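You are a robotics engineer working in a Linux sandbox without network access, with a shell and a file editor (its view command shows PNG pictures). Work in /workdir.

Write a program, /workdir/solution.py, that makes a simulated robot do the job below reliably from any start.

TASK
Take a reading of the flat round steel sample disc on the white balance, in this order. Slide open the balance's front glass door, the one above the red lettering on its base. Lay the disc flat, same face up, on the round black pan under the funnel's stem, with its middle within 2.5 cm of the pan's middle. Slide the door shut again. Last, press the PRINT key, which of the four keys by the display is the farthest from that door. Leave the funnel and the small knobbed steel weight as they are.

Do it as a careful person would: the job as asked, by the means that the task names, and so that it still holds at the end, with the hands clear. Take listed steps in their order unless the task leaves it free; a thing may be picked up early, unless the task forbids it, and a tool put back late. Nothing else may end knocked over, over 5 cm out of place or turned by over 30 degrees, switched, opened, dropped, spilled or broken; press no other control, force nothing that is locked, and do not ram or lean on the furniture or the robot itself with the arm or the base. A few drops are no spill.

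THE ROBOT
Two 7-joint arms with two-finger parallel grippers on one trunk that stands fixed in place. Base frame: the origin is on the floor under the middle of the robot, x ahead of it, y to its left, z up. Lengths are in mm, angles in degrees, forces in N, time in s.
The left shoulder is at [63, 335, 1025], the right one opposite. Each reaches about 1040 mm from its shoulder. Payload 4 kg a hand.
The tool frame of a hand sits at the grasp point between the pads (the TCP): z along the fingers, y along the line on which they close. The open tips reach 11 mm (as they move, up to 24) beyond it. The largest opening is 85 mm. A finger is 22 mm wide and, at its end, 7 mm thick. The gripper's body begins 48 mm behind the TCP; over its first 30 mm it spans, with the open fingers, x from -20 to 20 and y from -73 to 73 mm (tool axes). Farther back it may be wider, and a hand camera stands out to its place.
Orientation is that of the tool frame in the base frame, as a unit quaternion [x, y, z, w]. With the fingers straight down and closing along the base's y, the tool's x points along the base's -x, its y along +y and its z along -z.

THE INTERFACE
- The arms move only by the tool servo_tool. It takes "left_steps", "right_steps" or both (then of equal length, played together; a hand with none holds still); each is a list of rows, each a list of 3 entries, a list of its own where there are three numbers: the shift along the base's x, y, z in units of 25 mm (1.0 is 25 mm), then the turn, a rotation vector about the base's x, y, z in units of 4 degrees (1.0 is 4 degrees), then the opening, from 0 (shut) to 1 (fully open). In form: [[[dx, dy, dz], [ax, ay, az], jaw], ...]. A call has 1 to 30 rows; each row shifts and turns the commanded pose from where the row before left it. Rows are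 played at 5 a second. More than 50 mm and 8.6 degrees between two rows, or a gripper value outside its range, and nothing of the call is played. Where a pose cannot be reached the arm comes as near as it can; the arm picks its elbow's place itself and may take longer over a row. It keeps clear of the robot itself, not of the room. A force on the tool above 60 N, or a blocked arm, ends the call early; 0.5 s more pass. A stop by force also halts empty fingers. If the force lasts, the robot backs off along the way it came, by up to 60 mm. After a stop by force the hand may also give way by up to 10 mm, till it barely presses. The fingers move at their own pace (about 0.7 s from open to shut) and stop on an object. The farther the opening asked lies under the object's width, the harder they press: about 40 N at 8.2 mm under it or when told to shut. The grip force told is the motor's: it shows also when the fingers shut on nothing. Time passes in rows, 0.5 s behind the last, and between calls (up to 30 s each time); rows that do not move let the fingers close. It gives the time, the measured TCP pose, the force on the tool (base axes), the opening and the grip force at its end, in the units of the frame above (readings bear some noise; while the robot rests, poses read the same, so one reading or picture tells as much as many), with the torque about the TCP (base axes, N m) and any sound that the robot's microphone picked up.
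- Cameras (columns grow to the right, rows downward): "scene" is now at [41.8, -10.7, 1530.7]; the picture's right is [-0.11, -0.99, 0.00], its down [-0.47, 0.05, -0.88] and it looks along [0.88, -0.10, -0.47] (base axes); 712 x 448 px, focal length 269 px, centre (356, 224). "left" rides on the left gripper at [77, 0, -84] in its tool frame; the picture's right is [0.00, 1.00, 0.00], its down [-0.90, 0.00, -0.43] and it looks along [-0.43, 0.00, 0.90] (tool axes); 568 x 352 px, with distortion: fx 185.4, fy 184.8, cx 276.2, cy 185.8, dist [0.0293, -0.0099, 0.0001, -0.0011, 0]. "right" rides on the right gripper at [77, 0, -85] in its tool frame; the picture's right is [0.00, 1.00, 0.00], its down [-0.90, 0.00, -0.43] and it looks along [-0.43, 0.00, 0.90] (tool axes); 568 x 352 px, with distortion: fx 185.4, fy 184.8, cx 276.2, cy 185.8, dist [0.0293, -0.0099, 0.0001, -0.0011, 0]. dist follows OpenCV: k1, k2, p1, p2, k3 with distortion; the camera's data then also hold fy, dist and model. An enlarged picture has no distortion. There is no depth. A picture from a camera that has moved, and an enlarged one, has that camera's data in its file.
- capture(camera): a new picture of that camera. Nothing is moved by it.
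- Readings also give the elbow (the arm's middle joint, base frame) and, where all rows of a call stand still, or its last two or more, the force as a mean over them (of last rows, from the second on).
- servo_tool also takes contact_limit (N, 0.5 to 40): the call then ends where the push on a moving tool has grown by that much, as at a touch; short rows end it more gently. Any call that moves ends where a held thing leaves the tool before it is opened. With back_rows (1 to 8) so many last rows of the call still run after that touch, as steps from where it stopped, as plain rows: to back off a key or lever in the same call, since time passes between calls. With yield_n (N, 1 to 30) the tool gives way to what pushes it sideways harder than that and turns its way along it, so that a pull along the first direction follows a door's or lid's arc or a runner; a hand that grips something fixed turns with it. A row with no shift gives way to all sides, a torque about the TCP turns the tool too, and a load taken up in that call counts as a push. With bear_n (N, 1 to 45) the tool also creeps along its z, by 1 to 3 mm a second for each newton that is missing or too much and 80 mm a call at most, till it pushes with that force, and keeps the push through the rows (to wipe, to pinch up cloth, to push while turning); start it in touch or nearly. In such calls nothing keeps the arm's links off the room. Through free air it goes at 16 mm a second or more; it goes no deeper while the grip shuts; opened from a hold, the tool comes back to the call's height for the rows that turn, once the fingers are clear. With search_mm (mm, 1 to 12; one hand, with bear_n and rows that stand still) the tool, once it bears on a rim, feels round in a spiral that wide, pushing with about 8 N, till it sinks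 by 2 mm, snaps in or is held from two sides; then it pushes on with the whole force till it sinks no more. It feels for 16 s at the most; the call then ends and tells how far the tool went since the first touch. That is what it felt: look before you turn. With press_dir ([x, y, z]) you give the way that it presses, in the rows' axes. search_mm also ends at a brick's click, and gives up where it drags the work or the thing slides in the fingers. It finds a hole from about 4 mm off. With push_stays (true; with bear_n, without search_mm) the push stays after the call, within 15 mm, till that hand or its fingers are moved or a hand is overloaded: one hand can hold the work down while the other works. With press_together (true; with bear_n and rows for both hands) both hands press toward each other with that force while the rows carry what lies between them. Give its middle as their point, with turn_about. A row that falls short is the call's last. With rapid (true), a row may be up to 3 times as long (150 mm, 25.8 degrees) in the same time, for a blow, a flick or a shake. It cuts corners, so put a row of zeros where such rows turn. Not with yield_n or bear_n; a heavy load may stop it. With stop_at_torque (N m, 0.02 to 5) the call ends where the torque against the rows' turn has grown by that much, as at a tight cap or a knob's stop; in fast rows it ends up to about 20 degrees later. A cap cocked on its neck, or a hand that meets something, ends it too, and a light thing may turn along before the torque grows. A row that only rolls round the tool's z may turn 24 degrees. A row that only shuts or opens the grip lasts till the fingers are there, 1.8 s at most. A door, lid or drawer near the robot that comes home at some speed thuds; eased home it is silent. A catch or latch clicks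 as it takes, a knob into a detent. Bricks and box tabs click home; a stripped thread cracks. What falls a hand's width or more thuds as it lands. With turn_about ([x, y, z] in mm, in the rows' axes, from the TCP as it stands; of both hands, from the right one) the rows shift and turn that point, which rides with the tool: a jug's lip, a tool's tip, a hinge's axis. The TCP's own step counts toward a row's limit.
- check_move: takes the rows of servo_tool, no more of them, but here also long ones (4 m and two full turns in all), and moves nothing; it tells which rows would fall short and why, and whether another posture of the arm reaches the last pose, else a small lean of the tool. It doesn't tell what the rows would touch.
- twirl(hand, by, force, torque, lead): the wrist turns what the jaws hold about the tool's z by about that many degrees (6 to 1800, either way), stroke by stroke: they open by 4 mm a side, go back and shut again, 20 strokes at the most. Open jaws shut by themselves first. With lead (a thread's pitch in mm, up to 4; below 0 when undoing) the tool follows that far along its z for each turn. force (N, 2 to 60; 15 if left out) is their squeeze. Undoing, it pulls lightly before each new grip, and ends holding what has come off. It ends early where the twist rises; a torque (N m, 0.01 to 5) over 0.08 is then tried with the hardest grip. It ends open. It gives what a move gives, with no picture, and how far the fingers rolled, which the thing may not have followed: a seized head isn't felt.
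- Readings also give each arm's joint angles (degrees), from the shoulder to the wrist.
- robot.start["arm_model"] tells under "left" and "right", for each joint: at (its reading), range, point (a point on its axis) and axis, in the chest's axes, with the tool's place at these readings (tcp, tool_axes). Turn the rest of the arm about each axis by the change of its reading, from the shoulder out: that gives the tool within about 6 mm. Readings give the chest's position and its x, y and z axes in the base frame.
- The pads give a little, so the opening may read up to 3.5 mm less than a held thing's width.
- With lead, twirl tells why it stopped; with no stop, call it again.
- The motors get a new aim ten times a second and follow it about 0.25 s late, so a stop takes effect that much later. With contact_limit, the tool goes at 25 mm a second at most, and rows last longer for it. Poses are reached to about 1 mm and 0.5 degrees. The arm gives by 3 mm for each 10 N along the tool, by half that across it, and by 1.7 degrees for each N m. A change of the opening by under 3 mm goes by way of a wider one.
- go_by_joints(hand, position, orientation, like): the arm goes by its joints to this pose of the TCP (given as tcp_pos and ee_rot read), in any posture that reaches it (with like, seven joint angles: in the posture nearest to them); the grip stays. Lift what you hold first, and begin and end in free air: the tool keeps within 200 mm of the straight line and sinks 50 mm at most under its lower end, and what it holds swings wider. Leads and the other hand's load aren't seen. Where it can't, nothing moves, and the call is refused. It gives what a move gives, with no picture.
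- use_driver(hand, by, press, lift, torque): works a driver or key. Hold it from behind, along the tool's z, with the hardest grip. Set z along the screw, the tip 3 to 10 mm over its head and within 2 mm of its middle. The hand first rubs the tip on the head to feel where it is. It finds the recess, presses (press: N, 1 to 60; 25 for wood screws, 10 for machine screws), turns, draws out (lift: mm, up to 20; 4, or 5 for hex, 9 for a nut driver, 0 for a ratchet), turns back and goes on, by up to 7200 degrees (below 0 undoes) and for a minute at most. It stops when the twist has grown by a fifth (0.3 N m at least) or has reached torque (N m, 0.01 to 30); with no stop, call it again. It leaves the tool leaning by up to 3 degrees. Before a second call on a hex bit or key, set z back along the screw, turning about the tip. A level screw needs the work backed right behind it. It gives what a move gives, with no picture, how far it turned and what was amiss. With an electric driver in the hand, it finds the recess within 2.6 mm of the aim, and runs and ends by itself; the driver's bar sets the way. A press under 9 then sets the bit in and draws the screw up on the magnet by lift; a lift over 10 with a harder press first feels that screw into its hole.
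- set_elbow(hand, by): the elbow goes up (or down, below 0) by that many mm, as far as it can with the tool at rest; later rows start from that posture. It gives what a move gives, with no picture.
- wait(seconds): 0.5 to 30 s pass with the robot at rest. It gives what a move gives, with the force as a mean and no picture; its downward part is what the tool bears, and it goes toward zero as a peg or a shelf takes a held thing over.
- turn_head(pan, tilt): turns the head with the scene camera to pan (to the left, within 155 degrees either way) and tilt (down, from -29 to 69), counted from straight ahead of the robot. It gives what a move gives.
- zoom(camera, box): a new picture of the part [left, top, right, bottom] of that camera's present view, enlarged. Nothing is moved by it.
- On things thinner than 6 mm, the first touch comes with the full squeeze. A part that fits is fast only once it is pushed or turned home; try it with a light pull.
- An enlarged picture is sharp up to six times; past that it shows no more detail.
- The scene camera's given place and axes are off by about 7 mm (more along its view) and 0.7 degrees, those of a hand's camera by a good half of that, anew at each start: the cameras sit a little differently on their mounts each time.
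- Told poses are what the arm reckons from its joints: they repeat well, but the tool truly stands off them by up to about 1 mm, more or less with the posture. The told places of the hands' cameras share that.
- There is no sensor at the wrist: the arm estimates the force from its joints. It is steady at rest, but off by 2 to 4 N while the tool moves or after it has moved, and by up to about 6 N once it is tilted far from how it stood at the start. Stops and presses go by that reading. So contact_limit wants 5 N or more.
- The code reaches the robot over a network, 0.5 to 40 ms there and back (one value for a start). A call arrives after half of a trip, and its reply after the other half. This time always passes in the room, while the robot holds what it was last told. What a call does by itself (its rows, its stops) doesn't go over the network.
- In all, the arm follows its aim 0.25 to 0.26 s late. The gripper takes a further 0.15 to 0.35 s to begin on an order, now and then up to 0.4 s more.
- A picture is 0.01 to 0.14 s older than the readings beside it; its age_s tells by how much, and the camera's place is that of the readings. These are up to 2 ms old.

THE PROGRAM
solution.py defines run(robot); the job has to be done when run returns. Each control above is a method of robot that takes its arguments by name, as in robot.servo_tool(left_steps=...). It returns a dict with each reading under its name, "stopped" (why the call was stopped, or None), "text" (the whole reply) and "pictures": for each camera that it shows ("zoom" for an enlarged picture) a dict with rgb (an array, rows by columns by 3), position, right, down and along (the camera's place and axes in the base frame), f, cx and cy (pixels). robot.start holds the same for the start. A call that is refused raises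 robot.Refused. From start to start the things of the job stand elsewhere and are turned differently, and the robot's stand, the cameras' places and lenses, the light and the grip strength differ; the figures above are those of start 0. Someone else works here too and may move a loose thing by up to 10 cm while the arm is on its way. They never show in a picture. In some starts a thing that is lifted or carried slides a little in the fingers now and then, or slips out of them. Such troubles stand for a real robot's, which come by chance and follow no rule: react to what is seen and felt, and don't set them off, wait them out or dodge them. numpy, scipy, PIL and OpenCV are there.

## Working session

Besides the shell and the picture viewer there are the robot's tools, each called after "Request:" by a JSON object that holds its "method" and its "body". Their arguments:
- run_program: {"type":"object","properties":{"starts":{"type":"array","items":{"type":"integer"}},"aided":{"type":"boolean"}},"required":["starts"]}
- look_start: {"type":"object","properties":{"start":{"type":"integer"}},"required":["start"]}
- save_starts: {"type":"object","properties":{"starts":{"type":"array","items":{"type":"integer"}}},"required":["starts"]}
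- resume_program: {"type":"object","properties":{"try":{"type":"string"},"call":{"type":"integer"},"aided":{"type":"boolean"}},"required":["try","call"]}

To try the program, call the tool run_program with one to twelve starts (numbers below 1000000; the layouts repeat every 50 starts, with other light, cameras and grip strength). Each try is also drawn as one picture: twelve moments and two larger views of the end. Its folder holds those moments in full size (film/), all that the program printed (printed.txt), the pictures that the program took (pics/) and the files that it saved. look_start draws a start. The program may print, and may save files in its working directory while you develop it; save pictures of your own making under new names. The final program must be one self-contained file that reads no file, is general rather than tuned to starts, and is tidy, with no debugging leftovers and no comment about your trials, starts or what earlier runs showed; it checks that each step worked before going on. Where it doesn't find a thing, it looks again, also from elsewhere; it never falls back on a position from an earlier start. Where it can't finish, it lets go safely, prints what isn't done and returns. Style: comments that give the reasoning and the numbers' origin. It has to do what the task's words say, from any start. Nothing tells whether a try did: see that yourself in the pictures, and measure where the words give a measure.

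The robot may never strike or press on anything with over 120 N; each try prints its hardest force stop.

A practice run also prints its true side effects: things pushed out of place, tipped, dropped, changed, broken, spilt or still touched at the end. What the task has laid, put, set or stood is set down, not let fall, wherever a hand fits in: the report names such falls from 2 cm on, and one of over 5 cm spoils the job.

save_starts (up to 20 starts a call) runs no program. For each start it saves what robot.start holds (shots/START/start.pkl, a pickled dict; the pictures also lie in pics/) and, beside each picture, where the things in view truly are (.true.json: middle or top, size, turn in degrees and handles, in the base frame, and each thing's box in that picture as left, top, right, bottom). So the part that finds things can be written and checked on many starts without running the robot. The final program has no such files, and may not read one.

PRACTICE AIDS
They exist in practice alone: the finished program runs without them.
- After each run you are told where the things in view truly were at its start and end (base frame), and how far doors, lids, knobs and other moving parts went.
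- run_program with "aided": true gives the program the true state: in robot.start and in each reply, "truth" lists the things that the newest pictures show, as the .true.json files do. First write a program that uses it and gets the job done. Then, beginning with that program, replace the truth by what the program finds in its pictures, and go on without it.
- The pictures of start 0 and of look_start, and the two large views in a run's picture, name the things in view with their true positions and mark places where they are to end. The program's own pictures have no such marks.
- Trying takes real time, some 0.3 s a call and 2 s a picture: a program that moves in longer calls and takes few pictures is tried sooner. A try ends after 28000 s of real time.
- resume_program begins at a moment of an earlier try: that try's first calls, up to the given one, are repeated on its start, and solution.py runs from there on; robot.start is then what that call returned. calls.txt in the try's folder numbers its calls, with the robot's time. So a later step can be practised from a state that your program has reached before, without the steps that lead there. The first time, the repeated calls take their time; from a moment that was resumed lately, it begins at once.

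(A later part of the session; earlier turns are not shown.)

View /tmp/pan_034.png

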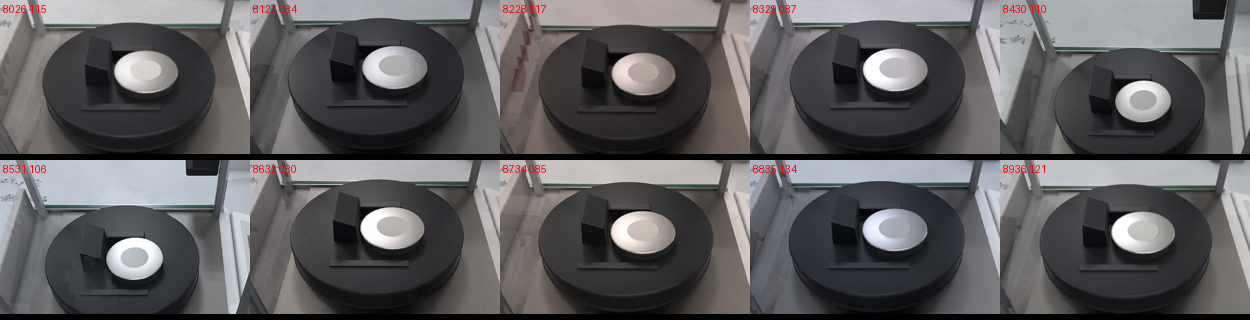

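Request:
{"method": "run_program", "body": {"starts": [9037,9138,9240,9341,9444,9545,9647,9748,9849]}}

```text
start 9037: the program ran to its end; ended at 142 s after 97 calls; force stops 0; side effects: none; picture: runs/035_start9037/film.png
truly, at the start (base frame, mm): balance front door middle [492.0, 120.0, 1099.0], slid to 0.0 (shut 0.0, open 160.0); steel sample disc middle [342.0, -22.0, 914.0], turned -57.0 degrees; balance print key middle [647.0, -55.0, 959.0], slid to -0.0 (shut 0.0, open 2.0); red stop button middle [387.0, 555.0, 1117.0], slid to 0.0 (shut 0.0, open 5.0); sample number dial middle [344.0, 647.0, 1050.0], turned to 0.0 degrees (shut 0.0, open 180.0); control pendant plug middle [225.0, 600.0, 922.0], turned -90.0 degrees; control pendant cord middle [247.0, 582.0, 919.0]; control pendant middle [485.0, 662.0, 1020.0], turned -74.0 degrees; balance power key middle [527.0, -55.0, 959.0], slid to -0.0 (shut 0.0, open 2.0); steel check weight middle [330.0, -281.0, 930.0], turned -90.0 degrees; balance tare key middle [567.0, -55.0, 959.0], slid to -0.0 (shut 0.0, open 2.0); analytical balance plug middle [445.0, 420.0, 922.0], turned -90.0 degrees; balance calibrate key middle [607.0, -55.0, 959.0], slid to -0.0 (shut 0.0, open 2.0); pendant data plug middle [523.0, 539.0, 935.0], turned -74.0 degrees; analytical balance middle [587.0, 92.0, 1072.0], turned -90.0 degrees; analytical balance cord middle [428.0, 352.0, 919.0]
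truly, at the end (base frame, mm): balance front door middle [492.0, 120.0, 1099.0], slid to 0.0 (shut 0.0, open 160.0); steel sample disc middle [577.0, 116.0, 1010.0], turned -10.0 degrees; balance print key middle [647.0, -55.0, 959.0], slid to -0.0 (shut 0.0, open 2.0); balance power key middle [527.0, -55.0, 959.0], slid to -0.0 (shut 0.0, open 2.0); balance tare key middle [567.0, -55.0, 959.0], slid to -0.0 (shut 0.0, open 2.0); balance calibrate key middle [607.0, -55.0, 959.0], slid to -0.0 (shut 0.0, open 2.0); steel check weight middle [330.0, -281.0, 930.0], turned -90.0 degrees; analytical balance middle [587.0, 92.0, 1072.0], turned -90.0 degrees; weighing pan middle [587.0, 129.0, 998.0], slid to 0.2 (shut 0.0, open 3.0); acrylic cabinet door middle [558.0, -682.0, 1163.0], turned to 0.0 degrees (shut 0.0, open 100.0); balance far door middle [684.0, 117.0, 1089.0], slid to 0.0 (shut 0.0, open 160.0); glass vial middle [760.0, -177.0, 942.0], turned -90.0 degrees; glass vial middle [760.0, -206.0, 942.0], turned -53.0 degrees; glass vial middle [759.0, -234.0, 942.0], turned -16.0 degrees; glass vial middle [793.0, -178.0, 942.0], turned 21.0 degrees; glass vial middle [792.0, -206.0, 942.0], turned 58.0 degrees
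truly, parts that move: balance front door slides from 0 (shut) to 160 (open) mm: 0 at the start, 0 to 160 on the way, 0 at the end; balance print key slides from 0 (shut) to 2 (open) mm: -0 at the start, -0 to 1.5 on the way, -0 at the end; red stop button slides from 0 (shut) to 5 (open) mm: 0 at the start, 0 to 0 on the way, 0 at the end; sample number dial turns from 0 (shut) to 180 (open) degrees: 0 at the start, 0 to 0 on the way, 0 at the end; balance power key slides from 0 (shut) to 2 (open) mm: -0 at the start, -0 to -0 on the way, -0 at the end; balance tare key slides from 0 (shut) to 2 (open) mm: -0 at the start, -0 to -0 on the way, -0 at the end; balance calibrate key slides from 0 (shut) to 2 (open) mm: -0 at the start, -0 to -0 on the way, -0 at the end; weighing pan slides from 0 (shut) to 3 (open) mm: 0 at the start, 0 to 0.3 on the way, 0.2 at the end
Done.

start 9138: the program ran to its end; ended at 132 s after 92 calls; force stops 0; side effects: none; picture: runs/035_start9138/film.png
truly, at the start (base frame, mm): balance front door middle [642.0, 70.0, 1099.0], slid to 0.0 (shut 0.0, open 160.0); steel sample disc middle [383.0, 174.0, 914.0], turned -4.0 degrees; middle of the weighing pan top [725.0, 66.0, 1006.0], turned -90.0 degrees; steel check weight middle [480.0, -86.0, 930.0], turned -90.0 degrees; analytical balance cord middle [578.0, 302.0, 919.0]; balance power key middle [677.0, -105.0, 959.0], slid to -0.0 (shut 0.0, open 2.0); red stop button middle [537.0, 505.0, 1117.0], slid to 0.0 (shut 0.0, open 5.0); analytical balance plug middle [595.0, 370.0, 922.0], turned -90.0 degrees; balance tare key middle [717.0, -105.0, 959.0], slid to -0.0 (shut 0.0, open 2.0); balance data plug middle [692.0, 224.0, 941.0], turned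 -90.0 degrees
truly, at the end (base frame, mm): balance front door middle [642.0, 70.0, 1099.0], slid to 0.0 (shut 0.0, open 160.0); steel sample disc middle [726.0, 63.0, 1010.0], turned -2.0 degrees; middle of the weighing pan top [725.0, 66.0, 1006.0], turned -90.0 degrees; balance print key middle [797.0, -105.0, 959.0], slid to -0.0 (shut 0.0, open 2.0); balance power key middle [677.0, -105.0, 959.0], slid to -0.0 (shut 0.0, open 2.0); balance tare key middle [717.0, -105.0, 959.0], slid to -0.0 (shut 0.0, open 2.0); balance calibrate key middle [757.0, -105.0, 959.0], slid to -0.0 (shut 0.0, open 2.0); steel check weight middle [480.0, -86.0, 930.0], turned -90.0 degrees; sample number dial middle [495.0, 597.0, 1050.0], turned to 0.0 degrees (shut 0.0, open 180.0); analytical balance middle [737.0, 42.0, 1072.0], turned -90.0 degrees; red stop button middle [537.0, 505.0, 1117.0], slid to 0.0 (shut 0.0, open 5.0); weighing pan middle [737.0, 79.0, 998.0], slid to 0.2 (shut 0.0, open 3.0); control pendant plug middle [375.0, 550.0, 922.0], turned -90.0 degrees; control pendant cord middle [397.0, 532.0, 919.0]; balance far door middle [834.0, 66.0, 1089.0], slid to 0.0 (shut 0.0, open 160.0); glass vial middle [910.0, -228.0, 942.0], turned -90.0 degrees
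truly, parts that move: balance front door slides from 0 (shut) to 160 (open) mm: 0 at the start, 0 to 160 on the way, 0 at the end; balance power key slides from 0 (shut) to 2 (open) mm: -0 at the start, -0 to -0 on the way, -0 at the end; red stop button slides from 0 (shut) to 5 (open) mm: 0 at the start, 0 to 0 on the way, 0 at the end; balance tare key slides from 0 (shut) to 2 (open) mm: -0 at the start, -0 to -0 on the way, -0 at the end; sample number dial turns from 0 (shut) to 180 (open) degrees: 0 at the start, 0 to 0 on the way, 0 at the end; balance print key slides from 0 (shut) to 2 (open) mm: -0 at the start, -0 to -0 on the way, -0 at the end; balance calibrate key slides from 0 (shut) to 2 (open) mm: -0 at the start, -0 to -0 on the way, -0 at the end; weighing pan slides from 0 (shut) to 3 (open) mm: 0 at the start, 0 to 0.4 on the way, 0.2 at the end
Done.

start 9240: the program ran to its end; ended at 174 s after 128 calls; force stops 0; side effects: none; picture: runs/035_start9240/film.png
truly, at the start (base frame, mm): balance front door middle [542.0, 70.0, 1099.0], slid to 0.0 (shut 0.0, open 160.0); steel sample disc middle [441.0, -128.0, 914.0], turned 121.0 degrees; middle of the weighing pan top [625.0, 66.0, 1006.0], turned -90.0 degrees; balance print key middle [697.0, -105.0, 959.0], slid to -0.0 (shut 0.0, open 2.0); steel check weight middle [380.0, -91.0, 930.0], turned -90.0 degrees; balance power key middle [577.0, -105.0, 959.0], slid to -0.0 (shut 0.0, open 2.0); analytical balance cord middle [478.0, 302.0, 919.0]; weighing pan middle [637.0, 79.0, 998.0], slid to 0.0 (shut 0.0, open 3.0); balance tare key middle [617.0, -105.0, 959.0], slid to -0.0 (shut 0.0, open 2.0); analytical balance middle [637.0, 42.0, 1072.0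], turned -90.0 degrees; balance data plug middle [592.0, 224.0, 941.0], turned -90.0 degrees; analytical balance plug middle [495.0, 370.0, 922.0], turned -90.0 degrees; red stop button middle [437.0, 505.0, 1117.0], slid to 0.0 (shut 0.0, open 5.0); balance calibrate key middle [657.0, -105.0, 959.0], slid to -0.0 (shut 0.0, open 2.0); balance far door middle [734.0, 67.0, 1089.0], slid to 0.0 (shut 0.0, open 160.0); grey data lead middle [596.0, 356.0, 920.0]
truly, at the end (base frame, mm): balance front door middle [542.0, 70.0, 1099.0], slid to 0.0 (shut 0.0, open 160.0); steel sample disc middle [627.0, 65.0, 1010.0], turned 133.0 degrees; middle of the weighing pan top [625.0, 66.0, 1006.0], turned -90.0 degrees; balance print key middle [697.0, -105.0, 959.0], slid to -0.0 (shut 0.0, open 2.0); balance power key middle [577.0, -105.0, 959.0], slid to -0.0 (shut 0.0, open 2.0); balance tare key middle [617.0, -105.0, 959.0], slid to -0.0 (shut 0.0, open 2.0); red stop button middle [437.0, 505.0, 1117.0], slid to 0.0 (shut 0.0, open 5.0); balance calibrate key middle [657.0, -105.0, 959.0], slid to -0.0 (shut 0.0, open 2.0); sample number dial middle [395.0, 597.0, 1050.0], turned to 0.0 degrees (shut 0.0, open 180.0); steel check weight middle [380.0, -91.0, 930.0], turned -90.0 degrees; analytical balance middle [637.0, 42.0, 1072.0], turned -90.0 degrees; weighing pan middle [637.0, 79.0, 998.0], slid to 0.2 (shut 0.0, open 3.0); control pendant plug middle [275.0, 550.0, 922.0], turned -90.0 degrees; control pendant cord middle [297.0, 532.0, 919.0]; balance far door middle [734.0, 67.0, 1089.0], slid to 0.0 (shut 0.0, open 160.0); control pendant middle [535.0, 612.0, 1020.0], turned -74.0 degrees
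truly, parts that move: balance front door slides from 0 (shut) to 160 (open) mm: 0 at the start, 0 to 160 on the way, 0 at the end; balance print key slides from 0 (shut) to 2 (open) mm: -0 at the start, -0 to 1.4 on the way, -0 at the end; balance power key slides from 0 (shut) to 2 (open) mm: -0 at the start, -0 to -0 on the way, -0 at the end; weighing pan slides from 0 (shut) to 3 (open) mm: 0 at the start, 0 to 0.3 on the way, 0.2 at the end; balance tare key slides from 0 (shut) to 2 (open) mm: -0 at the start, -0 to -0 on the way, -0 at the end; red stop button slides from 0 (shut) to 5 (open) mm: 0 at the start, 0 to 0 on the way, 0 at the end; balance calibrate key slides from 0 (shut) to 2 (open) mm: -0 at the start, -0 to -0 on the way, -0 at the end; balance far door slides from 0 (shut) to 160 (open) mm: 0 at the start, 0 to 0 on the way, 0 at the end
Done.

start 9341: the program ran to its end; ended at 127 s after 85 calls; force stops 0; side effects: none; picture: runs/035_start9341/film.png
truly, at the start (base frame, mm): balance front door middle [692.0, 20.0, 1099.0], slid to 0.0 (shut 0.0, open 160.0); steel sample disc middle [498.0, 26.0, 914.0], turned 137.0 degrees; middle of the weighing pan top [775.0, 16.0, 1006.0], turned -90.0 degrees; balance print key middle [847.0, -155.0, 959.0], slid to -0.0 (shut 0.0, open 2.0); steel check weight middle [402.0, -300.0, 930.0], turned -90.0 degrees; analytical balance cord middle [628.0, 252.0, 919.0]; analytical balance plug middle [645.0, 320.0, 922.0], turned -90.0 degrees; control pendant cord middle [447.0, 482.0, 919.0]
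truly, at the end (base frame, mm): balance front door middle [692.0, 20.0, 1099.0], slid to 0.0 (shut 0.0, open 160.0); steel sample disc middle [777.0, 13.0, 1010.0], turned 153.0 degrees; middle of the weighing pan top [775.0, 16.0, 1006.0], turned -90.0 degrees; balance print key middle [847.0, -155.0, 959.0], slid to -0.0 (shut 0.0, open 2.0); balance power key middle [727.0, -155.0, 959.0], slid to -0.0 (shut 0.0, open 2.0); balance tare key middle [767.0, -155.0, 959.0], slid to -0.0 (shut 0.0, open 2.0); balance calibrate key middle [807.0, -155.0, 959.0], slid to -0.0 (shut 0.0, open 2.0); analytical balance middle [787.0, -8.0, 1072.0], turned -90.0 degrees; weighing pan middle [787.0, 29.0, 998.0], slid to 0.2 (shut 0.0, open 3.0); sample number dial middle [545.0, 547.0, 1050.0], turned to 0.0 degrees (shut 0.0, open 180.0); steel check weight middle [402.0, -300.0, 930.0], turned -90.0 degrees; control pendant plug middle [425.0, 500.0, 922.0], turned -90.0 degrees; balance far door middle [884.0, 16.0, 1089.0], slid to 0.0 (shut 0.0, open 160.0); control pendant cord middle [447.0, 482.0, 919.0]; glass vial middle [960.0, -278.0, 942.0], turned -90.0 degrees; glass vial middle [960.0, -306.0, 942.0], turned -53.0 degrees
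truly, parts that move: balance front door slides from 0 (shut) to 160 (open) mm: 0 at the start, 0 to 160 on the way, 0 at the end; balance print key slides from 0 (shut) to 2 (open) mm: -0 at the start, -0 to 1.5 on the way, -0 at the end; sample number dial turns from 0 (shut) to 180 (open) degrees: 0 at the start, 0 to 0 on the way, 0 at the end; balance power key slides from 0 (shut) to 2 (open) mm: -0 at the start, -0 to -0 on the way, -0 at the end; balance tare key slides from 0 (shut) to 2 (open) mm: -0 at the start, -0 to -0 on the way, -0 at the end; balance calibrate key slides from 0 (shut) to 2 (open) mm: -0 at the start, -0 to -0 on the way, -0 at the end; weighing pan slides from 0 (shut) to 3 (open) mm: 0 at the start, 0 to 0.4 on the way, 0.2 at the end; balance far door slides from 0 (shut) to 160 (open) mm: 0 at the start, 0 to 0 on the way, 0 at the end
Done.

start 9444: the program ran to its end; ended at 176 s after 126 calls; force stops 0; side effects: none; picture: runs/035_start9444/film.png
truly, at the start (base frame, mm): balance front door middle [492.0, 120.0, 1099.0], slid to 0.0 (shut 0.0, open 160.0); steel sample disc middle [214.0, 14.0, 914.0], turned -75.0 degrees; middle of the weighing pan top [575.0, 116.0, 1006.0], turned -90.0 degrees; balance print key middle [647.0, -55.0, 959.0], slid to -0.0 (shut 0.0, open 2.0); red stop button middle [387.0, 555.0, 1117.0], slid to 0.0 (shut 0.0, open 5.0); sample number dial middle [344.0, 647.0, 1050.0], turned to 0.0 degrees (shut 0.0, open 180.0); control pendant plug middle [225.0, 600.0, 922.0], turned -90.0 degrees; control pendant cord middle [247.0, 582.0, 919.0]; control pendant middle [485.0, 662.0, 1020.0], turned -74.0 degrees; balance power key middle [527.0, -55.0,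 959.0], slid to -0.0 (shut 0.0, open 2.0); balance tare key middle [567.0, -55.0, 959.0], slid to -0.0 (shut 0.0, open 2.0); steel check weight middle [330.0, -334.0, 930.0], turned -90.0 degrees; balance calibrate key middle [607.0, -55.0, 959.0], slid to -0.0 (shut 0.0, open 2.0); analytical balance plug middle [445.0, 420.0, 922.0], turned -90.0 degrees; pendant data plug middle [523.0, 539.0, 935.0], turned -74.0 degrees; analytical balance middle [587.0, 92.0, 1072.0], turned -90.0 degrees
truly, at the end (base frame, mm): balance front door middle [492.0, 120.0, 1099.0], slid to 0.0 (shut 0.0, open 160.0); steel sample disc middle [576.0, 116.0, 1010.0], turned -27.0 degrees; analytical balance middle [587.0, 92.0, 1072.0], turned -90.0 degrees; weighing pan middle [587.0, 129.0, 998.0], slid to 0.2 (shut 0.0, open 3.0); acrylic cabinet door middle [558.0, -682.0, 1163.0], turned to 0.0 degrees (shut 0.0, open 100.0); steel check weight middle [330.0, -334.0, 930.0], turned -90.0 degrees; balance far door middle [684.0, 117.0, 1089.0], slid to 0.0 (shut 0.0, open 160.0); glass vial middle [760.0, -177.0, 942.0], turned -90.0 degrees; glass vial middle [760.0, -206.0, 942.0], turned -53.0 degrees; glass vial middle [759.0, -234.0, 942.0], turned -16.0 degrees; glass vial middle [792.0, -206.0, 942.0], turned 58.0 degrees; glass vial middle [792.0, -235.0, 942.0], turned 95.0 degrees; balance data plug middle [542.0, 274.0, 941.0], turned -90.0 degrees; black vial rack middle [841.0, -207.0, 923.0], turned -91.0 degrees
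truly, parts that move: balance front door slides from 0 (shut) to 160 (open) mm: 0 at the start, 0 to 160 on the way, 0 at the end; balance print key slides from 0 (shut) to 2 (open) mm: -0 at the start, -0 to -0 on the way, -0 at the end; red stop button slides from 0 (shut) to 5 (open) mm: 0 at the start, 0 to 0 on the way, 0 at the end; sample number dial turns from 0 (shut) to 180 (open) degrees: 0 at the start, 0 to 0 on the way, 0 at the end; balance power key slides from 0 (shut) to 2 (open) mm: -0 at the start, -0 to -0 on the way, -0 at the end; balance tare key slides from 0 (shut) to 2 (open) mm: -0 at the start, -0 to -0 on the way, -0 at the end; balance calibrate key slides from 0 (shut) to 2 (open) mm: -0 at the start, -0 to -0 on the way, -0 at the end; weighing pan slides from 0 (shut) to 3 (open) mm: 0 at the start, 0 to 0.4 on the way, 0.2 at the end
Done.

start 9545: the program ran to its end; ended at 135 s after 91 calls; force stops 0; side effects: none; picture: runs/035_start9545/film.png
truly, at the start (base frame, mm): balance front door middle [592.0, 120.0, 1099.0], slid to 0.0 (shut 0.0, open 160.0); steel sample disc middle [339.0, -169.0, 914.0], turned -100.0 degrees; balance print key middle [747.0, -55.0, 959.0], slid to -0.0 (shut 0.0, open 2.0); red stop button middle [487.0, 555.0, 1117.0], slid to 0.0 (shut 0.0, open 5.0); sample number dial middle [445.0, 647.0, 1050.0], turned to 0.0 degrees (shut 0.0, open 180.0); control pendant plug middle [325.0, 600.0, 922.0], turned -90.0 degrees; control pendant cord middle [347.0, 582.0, 919.0]; control pendant middle [585.0, 662.0, 1020.0], turned -74.0 degrees; balance power key middle [627.0, -55.0, 959.0], slid to -0.0 (shut 0.0, open 2.0); steel check weight middle [430.0, -345.0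, 930.0], turned -90.0 degrees; analytical balance plug middle [545.0, 420.0, 922.0], turned -90.0 degrees; balance tare key middle [667.0, -55.0, 959.0], slid to -0.0 (shut 0.0, open 2.0); pendant data plug middle [624.0, 538.0, 935.0], turned -74.0 degrees; analytical balance cord middle [528.0, 352.0, 919.0]; balance calibrate key middle [707.0, -55.0, 959.0], slid to -0.0 (shut 0.0, open 2.0); analytical balance middle [687.0, 92.0, 1072.0], turned -90.0 degrees
truly, at the end (base frame, mm): balance front door middle [592.0, 120.0, 1099.0], slid to 0.0 (shut 0.0, open 160.0); steel sample disc middle [676.0, 114.0, 1010.0], turned -43.0 degrees; middle of the weighing pan top [675.0, 116.0, 1006.0], turned -90.0 degrees; balance print key middle [747.0, -55.0, 959.0], slid to -0.0 (shut 0.0, open 2.0); balance power key middle [627.0, -55.0, 959.0], slid to -0.0 (shut 0.0, open 2.0); balance tare key middle [667.0, -55.0, 959.0], slid to -0.0 (shut 0.0, open 2.0); balance calibrate key middle [707.0, -55.0, 959.0], slid to -0.0 (shut 0.0, open 2.0); red stop button middle [487.0, 555.0, 1117.0], slid to 0.0 (shut 0.0, open 5.0); sample number dial middle [445.0, 647.0, 1050.0], turned to 0.0 degrees (shut 0.0, open 180.0); analytical balance middle [687.0, 92.0, 1072.0], turned -90.0 degrees; weighing pan middle [687.0, 129.0, 998.0], slid to 0.2 (shut 0.0, open 3.0); control pendant plug middle [325.0, 600.0, 922.0], turned -90.0 degrees; control pendant cord middle [347.0, 582.0, 919.0]; steel check weight middle [430.0, -345.0, 930.0], turned -90.0 degrees; balance far door middle [784.0, 116.0, 1089.0], slid to 0.0 (shut 0.0, open 160.0); glass vial middle [860.0, -178.0, 942.0], turned -90.0 degrees
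truly, parts that move: balance front door slides from 0 (shut) to 160 (open) mm: 0 at the start, 0 to 160 on the way, 0 at the end; balance print key slides from 0 (shut) to 2 (open) mm: -0 at the start, -0 to 1.3 on the way, -0 at the end; red stop button slides from 0 (shut) to 5 (open) mm: 0 at the start, 0 to 0 on the way, 0 at the end; sample number dial turns from 0 (shut) to 180 (open) degrees: 0 at the start, 0 to 0 on the way, 0 at the end; balance power key slides from 0 (shut) to 2 (open) mm: -0 at the start, -0 to -0 on the way, -0 at the end; balance tare key slides from 0 (shut) to 2 (open) mm: -0 at the start, -0 to -0 on the way, -0 at the end; balance calibrate key slides from 0 (shut) to 2 (open) mm: -0 at the start, -0 to -0 on the way, -0 at the end; weighing pan slides from 0 (shut) to 3 (open) mm: 0 at the start, 0 to 0.3 on the way, 0.2 at the end
Done.

start 9647: the program ran to its end; ended at 158 s after 113 calls; force stops 0; side effects: none; picture: runs/035_start9647/film.png
truly, at the start (base frame, mm): balance front door middle [742.0, 70.0, 1099.0], slid to 0.0 (shut 0.0, open 160.0); steel sample disc middle [479.0, -68.0, 914.0], turned -122.0 degrees; middle of the weighing pan top [825.0, 66.0, 1006.0], turned -90.0 degrees; steel check weight middle [580.0, -130.0, 930.0], turned -90.0 degrees
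truly, at the end (base frame, mm): balance front door middle [742.0, 70.0, 1099.0], slid to 0.0 (shut 0.0, open 160.0); steel sample disc middle [826.0, 65.0, 1010.0], turned -80.0 degrees; middle of the weighing pan top [825.0, 66.0, 1006.0], turned -90.0 degrees; balance print key middle [897.0, -105.0, 959.0], slid to -0.0 (shut 0.0, open 2.0); balance power key middle [777.0, -105.0, 959.0], slid to -0.0 (shut 0.0, open 2.0); balance tare key middle [817.0, -105.0, 959.0], slid to -0.0 (shut 0.0, open 2.0); steel check weight middle [580.0, -130.0, 930.0], turned -90.0 degrees; balance calibrate key middle [857.0, -105.0, 959.0], slid to -0.0 (shut 0.0, open 2.0); analytical balance middle [837.0, 42.0, 1072.0], turned -90.0 degrees; weighing pan middle [837.0, 79.0, 998.0], slid to 0.2 (shut 0.0, open 3.0); balance far door middle [934.0, 66.0, 1089.0], slid to 0.0 (shut 0.0, open 160.0); control pendant plug middle [475.0, 550.0, 922.0], turned -90.0 degrees; sample number dial middle [595.0, 597.0, 1050.0], turned to 0.0 degrees (shut 0.0, open 180.0); glass vial middle [1010.0, -228.0, 942.0], turned -90.0 degrees; glass vial middle [1010.0, -256.0, 942.0], turned -53.0 degrees; control pendant cord middle [497.0, 532.0, 919.0]
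truly, parts that move: balance front door slides from 0 (shut) to 160 (open) mm: 0 at the start, 0 to 160 on the way, 0 at the end; sample number dial turns from 0 (shut) to 180 (open) degrees: 0 at the start, 0 to 0 on the way, 0 at the end; red stop button slides from 0 (shut) to 5 (open) mm: 0 at the start, 0 to 0 on the way, 0 at the end; balance print key slides from 0 (shut) to 2 (open) mm: -0 at the start, -0 to -0 on the way, -0 at the end; balance power key slides from 0 (shut) to 2 (open) mm: -0 at the start, -0 to -0 on the way, -0 at the end; balance tare key slides from 0 (shut) to 2 (open) mm: -0 at the start, -0 to -0 on the way, -0 at the end; balance calibrate key slides from 0 (shut) to 2 (open) mm: -0 at the start, -0 to -0 on the way, -0 at the end; weighing pan slides from 0 (shut) to 3 (open) mm: 0 at the start, 0 to 0.5 on the way, 0.2 at the end
The disc slipped out of the fingers.
Done.

start 9748: the program ran to its end; ended at 137 s after 91 calls; force stops 0; side effects: none; picture: runs/035_start9748/film.png
truly, at the start (base frame, mm): balance front door middle [692.0, 120.0, 1099.0], slid to 0.0 (shut 0.0, open 160.0); steel sample disc middle [430.0, -174.0, 914.0], turned -65.0 degrees; middle of the weighing pan top [775.0, 116.0, 1006.0], turned -90.0 degrees; balance print key middle [847.0, -55.0, 959.0], slid to -0.0 (shut 0.0, open 2.0); steel check weight middle [530.0, -237.0, 930.0], turned -90.0 degrees; analytical balance cord middle [628.0, 352.0, 919.0]
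truly, at the end (base frame, mm): balance front door middle [692.0, 120.0, 1099.0], slid to 0.0 (shut 0.0, open 160.0); steel sample disc middle [775.0, 115.0, 1010.0], turned -3.0 degrees; middle of the weighing pan top [775.0, 116.0, 1006.0], turned -90.0 degrees; balance print key middle [847.0, -55.0, 959.0], slid to -0.0 (shut 0.0, open 2.0); balance power key middle [727.0, -55.0, 959.0], slid to -0.0 (shut 0.0, open 2.0); balance tare key middle [767.0, -55.0, 959.0], slid to -0.0 (shut 0.0, open 2.0); balance calibrate key middle [807.0, -55.0, 959.0], slid to -0.0 (shut 0.0, open 2.0); steel check weight middle [530.0, -237.0, 930.0], turned -90.0 degrees; analytical balance middle [787.0, 92.0, 1072.0], turned -90.0 degrees; weighing pan middle [787.0, 129.0, 998.0], slid to 0.2 (shut 0.0, open 3.0); red stop button middle [587.0, 555.0, 1117.0], slid to 0.0 (shut 0.0, open 5.0); sample number dial middle [545.0, 647.0, 1050.0], turned to 0.0 degrees (shut 0.0, open 180.0); control pendant plug middle [425.0, 600.0, 922.0], turned -90.0 degrees; balance far door middle [884.0, 116.0, 1089.0], slid to 0.0 (shut 0.0, open 160.0); control pendant cord middle [447.0, 582.0, 919.0]; glass vial middle [960.0, -178.0, 942.0], turned -90.0 degrees
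truly, parts that move: balance front door slides from 0 (shut) to 160 (open) mm: 0 at the start, 0 to 160 on the way, 0 at the end; balance print key slides from 0 (shut) to 2 (open) mm: -0 at the start, -0 to 1.5 on the way, -0 at the end; red stop button slides from 0 (shut) to 5 (open) mm: 0 at the start, 0 to 0 on the way, 0 at the end; sample number dial turns from 0 (shut) to 180 (open) degrees: 0 at the start, 0 to 0 on the way, 0 at the end; balance power key slides from 0 (shut) to 2 (open) mm: -0 at the start, -0 to -0 on the way, -0 at the end; balance tare key slides from 0 (shut) to 2 (open) mm: -0 at the start, -0 to -0 on the way, -0 at the end; balance calibrate key slides from 0 (shut) to 2 (open) mm: -0 at the start, -0 to -0 on the way, -0 at the end; weighing pan slides from 0 (shut) to 3 (open) mm: 0 at the start, 0 to 0.3 on the way, 0.2 at the end
Done.

start 9849: the program ran to its end; ended at 160 s after 114 calls; force stops 0; side effects: none; picture: runs/035_start9849/film.png
truly, at the start (base frame, mm): balance front door middle [592.0, 20.0, 1099.0], slid to 0.0 (shut 0.0, open 160.0); steel sample disc middle [325.0, -26.0, 914.0], turned -59.0 degrees; middle of the weighing pan top [675.0, 16.0, 1006.0], turned -90.0 degrees; steel check weight middle [378.0, -300.0, 930.0], turned -90.0 degrees; red stop button middle [487.0, 455.0, 1117.0], slid to 0.0 (shut 0.0, open 5.0); analytical balance cord middle [528.0, 252.0, 919.0]; analytical balance plug middle [545.0, 320.0, 922.0], turned -90.0 degrees; balance power key middle [627.0, -155.0, 959.0], slid to -0.0 (shut 0.0, open 2.0); balance data plug middle [642.0, 174.0, 941.0], turned -90.0 degrees; weighing pan middle [687.0, 29.0, 998.0], slid to 0.0 (shut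 0.0, open 3.0); analytical balance middle [687.0, -8.0, 1072.0], turned -90.0 degrees; balance tare key middle [667.0, -155.0, 959.0], slid to -0.0 (shut 0.0, open 2.0)
truly, at the end (base frame, mm): balance front door middle [592.0, 20.0, 1099.0], slid to 0.0 (shut 0.0, open 160.0); steel sample disc middle [676.0, 13.0, 1010.0], turned -17.0 degrees; middle of the weighing pan top [675.0, 16.0, 1006.0], turned -90.0 degrees; balance print key middle [747.0, -155.0, 959.0], slid to -0.0 (shut 0.0, open 2.0); balance power key middle [627.0, -155.0, 959.0], slid to -0.0 (shut 0.0, open 2.0); balance tare key middle [667.0, -155.0, 959.0], slid to -0.0 (shut 0.0, open 2.0); balance calibrate key middle [707.0, -155.0, 959.0], slid to -0.0 (shut 0.0, open 2.0); sample number dial middle [445.0, 547.0, 1050.0], turned to 0.0 degrees (shut 0.0, open 180.0); red stop button middle [487.0, 455.0, 1117.0], slid to 0.0 (shut 0.0, open 5.0); steel check weight middle [378.0, -300.0, 930.0], turned -90.0 degrees; analytical balance middle [687.0, -8.0, 1072.0], turned -90.0 degrees; weighing pan middle [687.0, 29.0, 998.0], slid to 0.2 (shut 0.0, open 3.0); control pendant plug middle [325.0, 500.0, 922.0], turned -90.0 degrees; control pendant cord middle [347.0, 482.0, 919.0]; balance far door middle [784.0, 16.0, 1089.0], slid to 0.0 (shut 0.0, open 160.0); glass vial middle [860.0, -278.0, 942.0], turned -90.0 degrees
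truly, parts that move: balance front door slides from 0 (shut) to 160 (open) mm: 0 at the start, 0 to 160 on the way, 0 at the end; red stop button slides from 0 (shut) to 5 (open) mm: 0 at the start, 0 to 0 on the way, 0 at the end; balance power key slides from 0 (shut) to 2 (open) mm: -0 at the start, -0 to -0 on the way, -0 at the end; weighing pan slides from 0 (shut) to 3 (open) mm: 0 at the start, 0 to 0.3 on the way, 0.2 at the end; balance tare key slides from 0 (shut) to 2 (open) mm: -0 at the start, -0 to -0 on the way, -0 at the end; sample number dial turns from 0 (shut) to 180 (open) degrees: 0 at the start, 0 to 0 on the way, 0 at the end; balance print key slides from 0 (shut) to 2 (open) mm: -0 at the start, -0 to -0 on the way, -0 at the end; balance calibrate key slides from 0 (shut) to 2 (open) mm: -0 at the start, -0 to -0 on the way, -0 at the end
The disc slipped out of the fingers.
Done.
```

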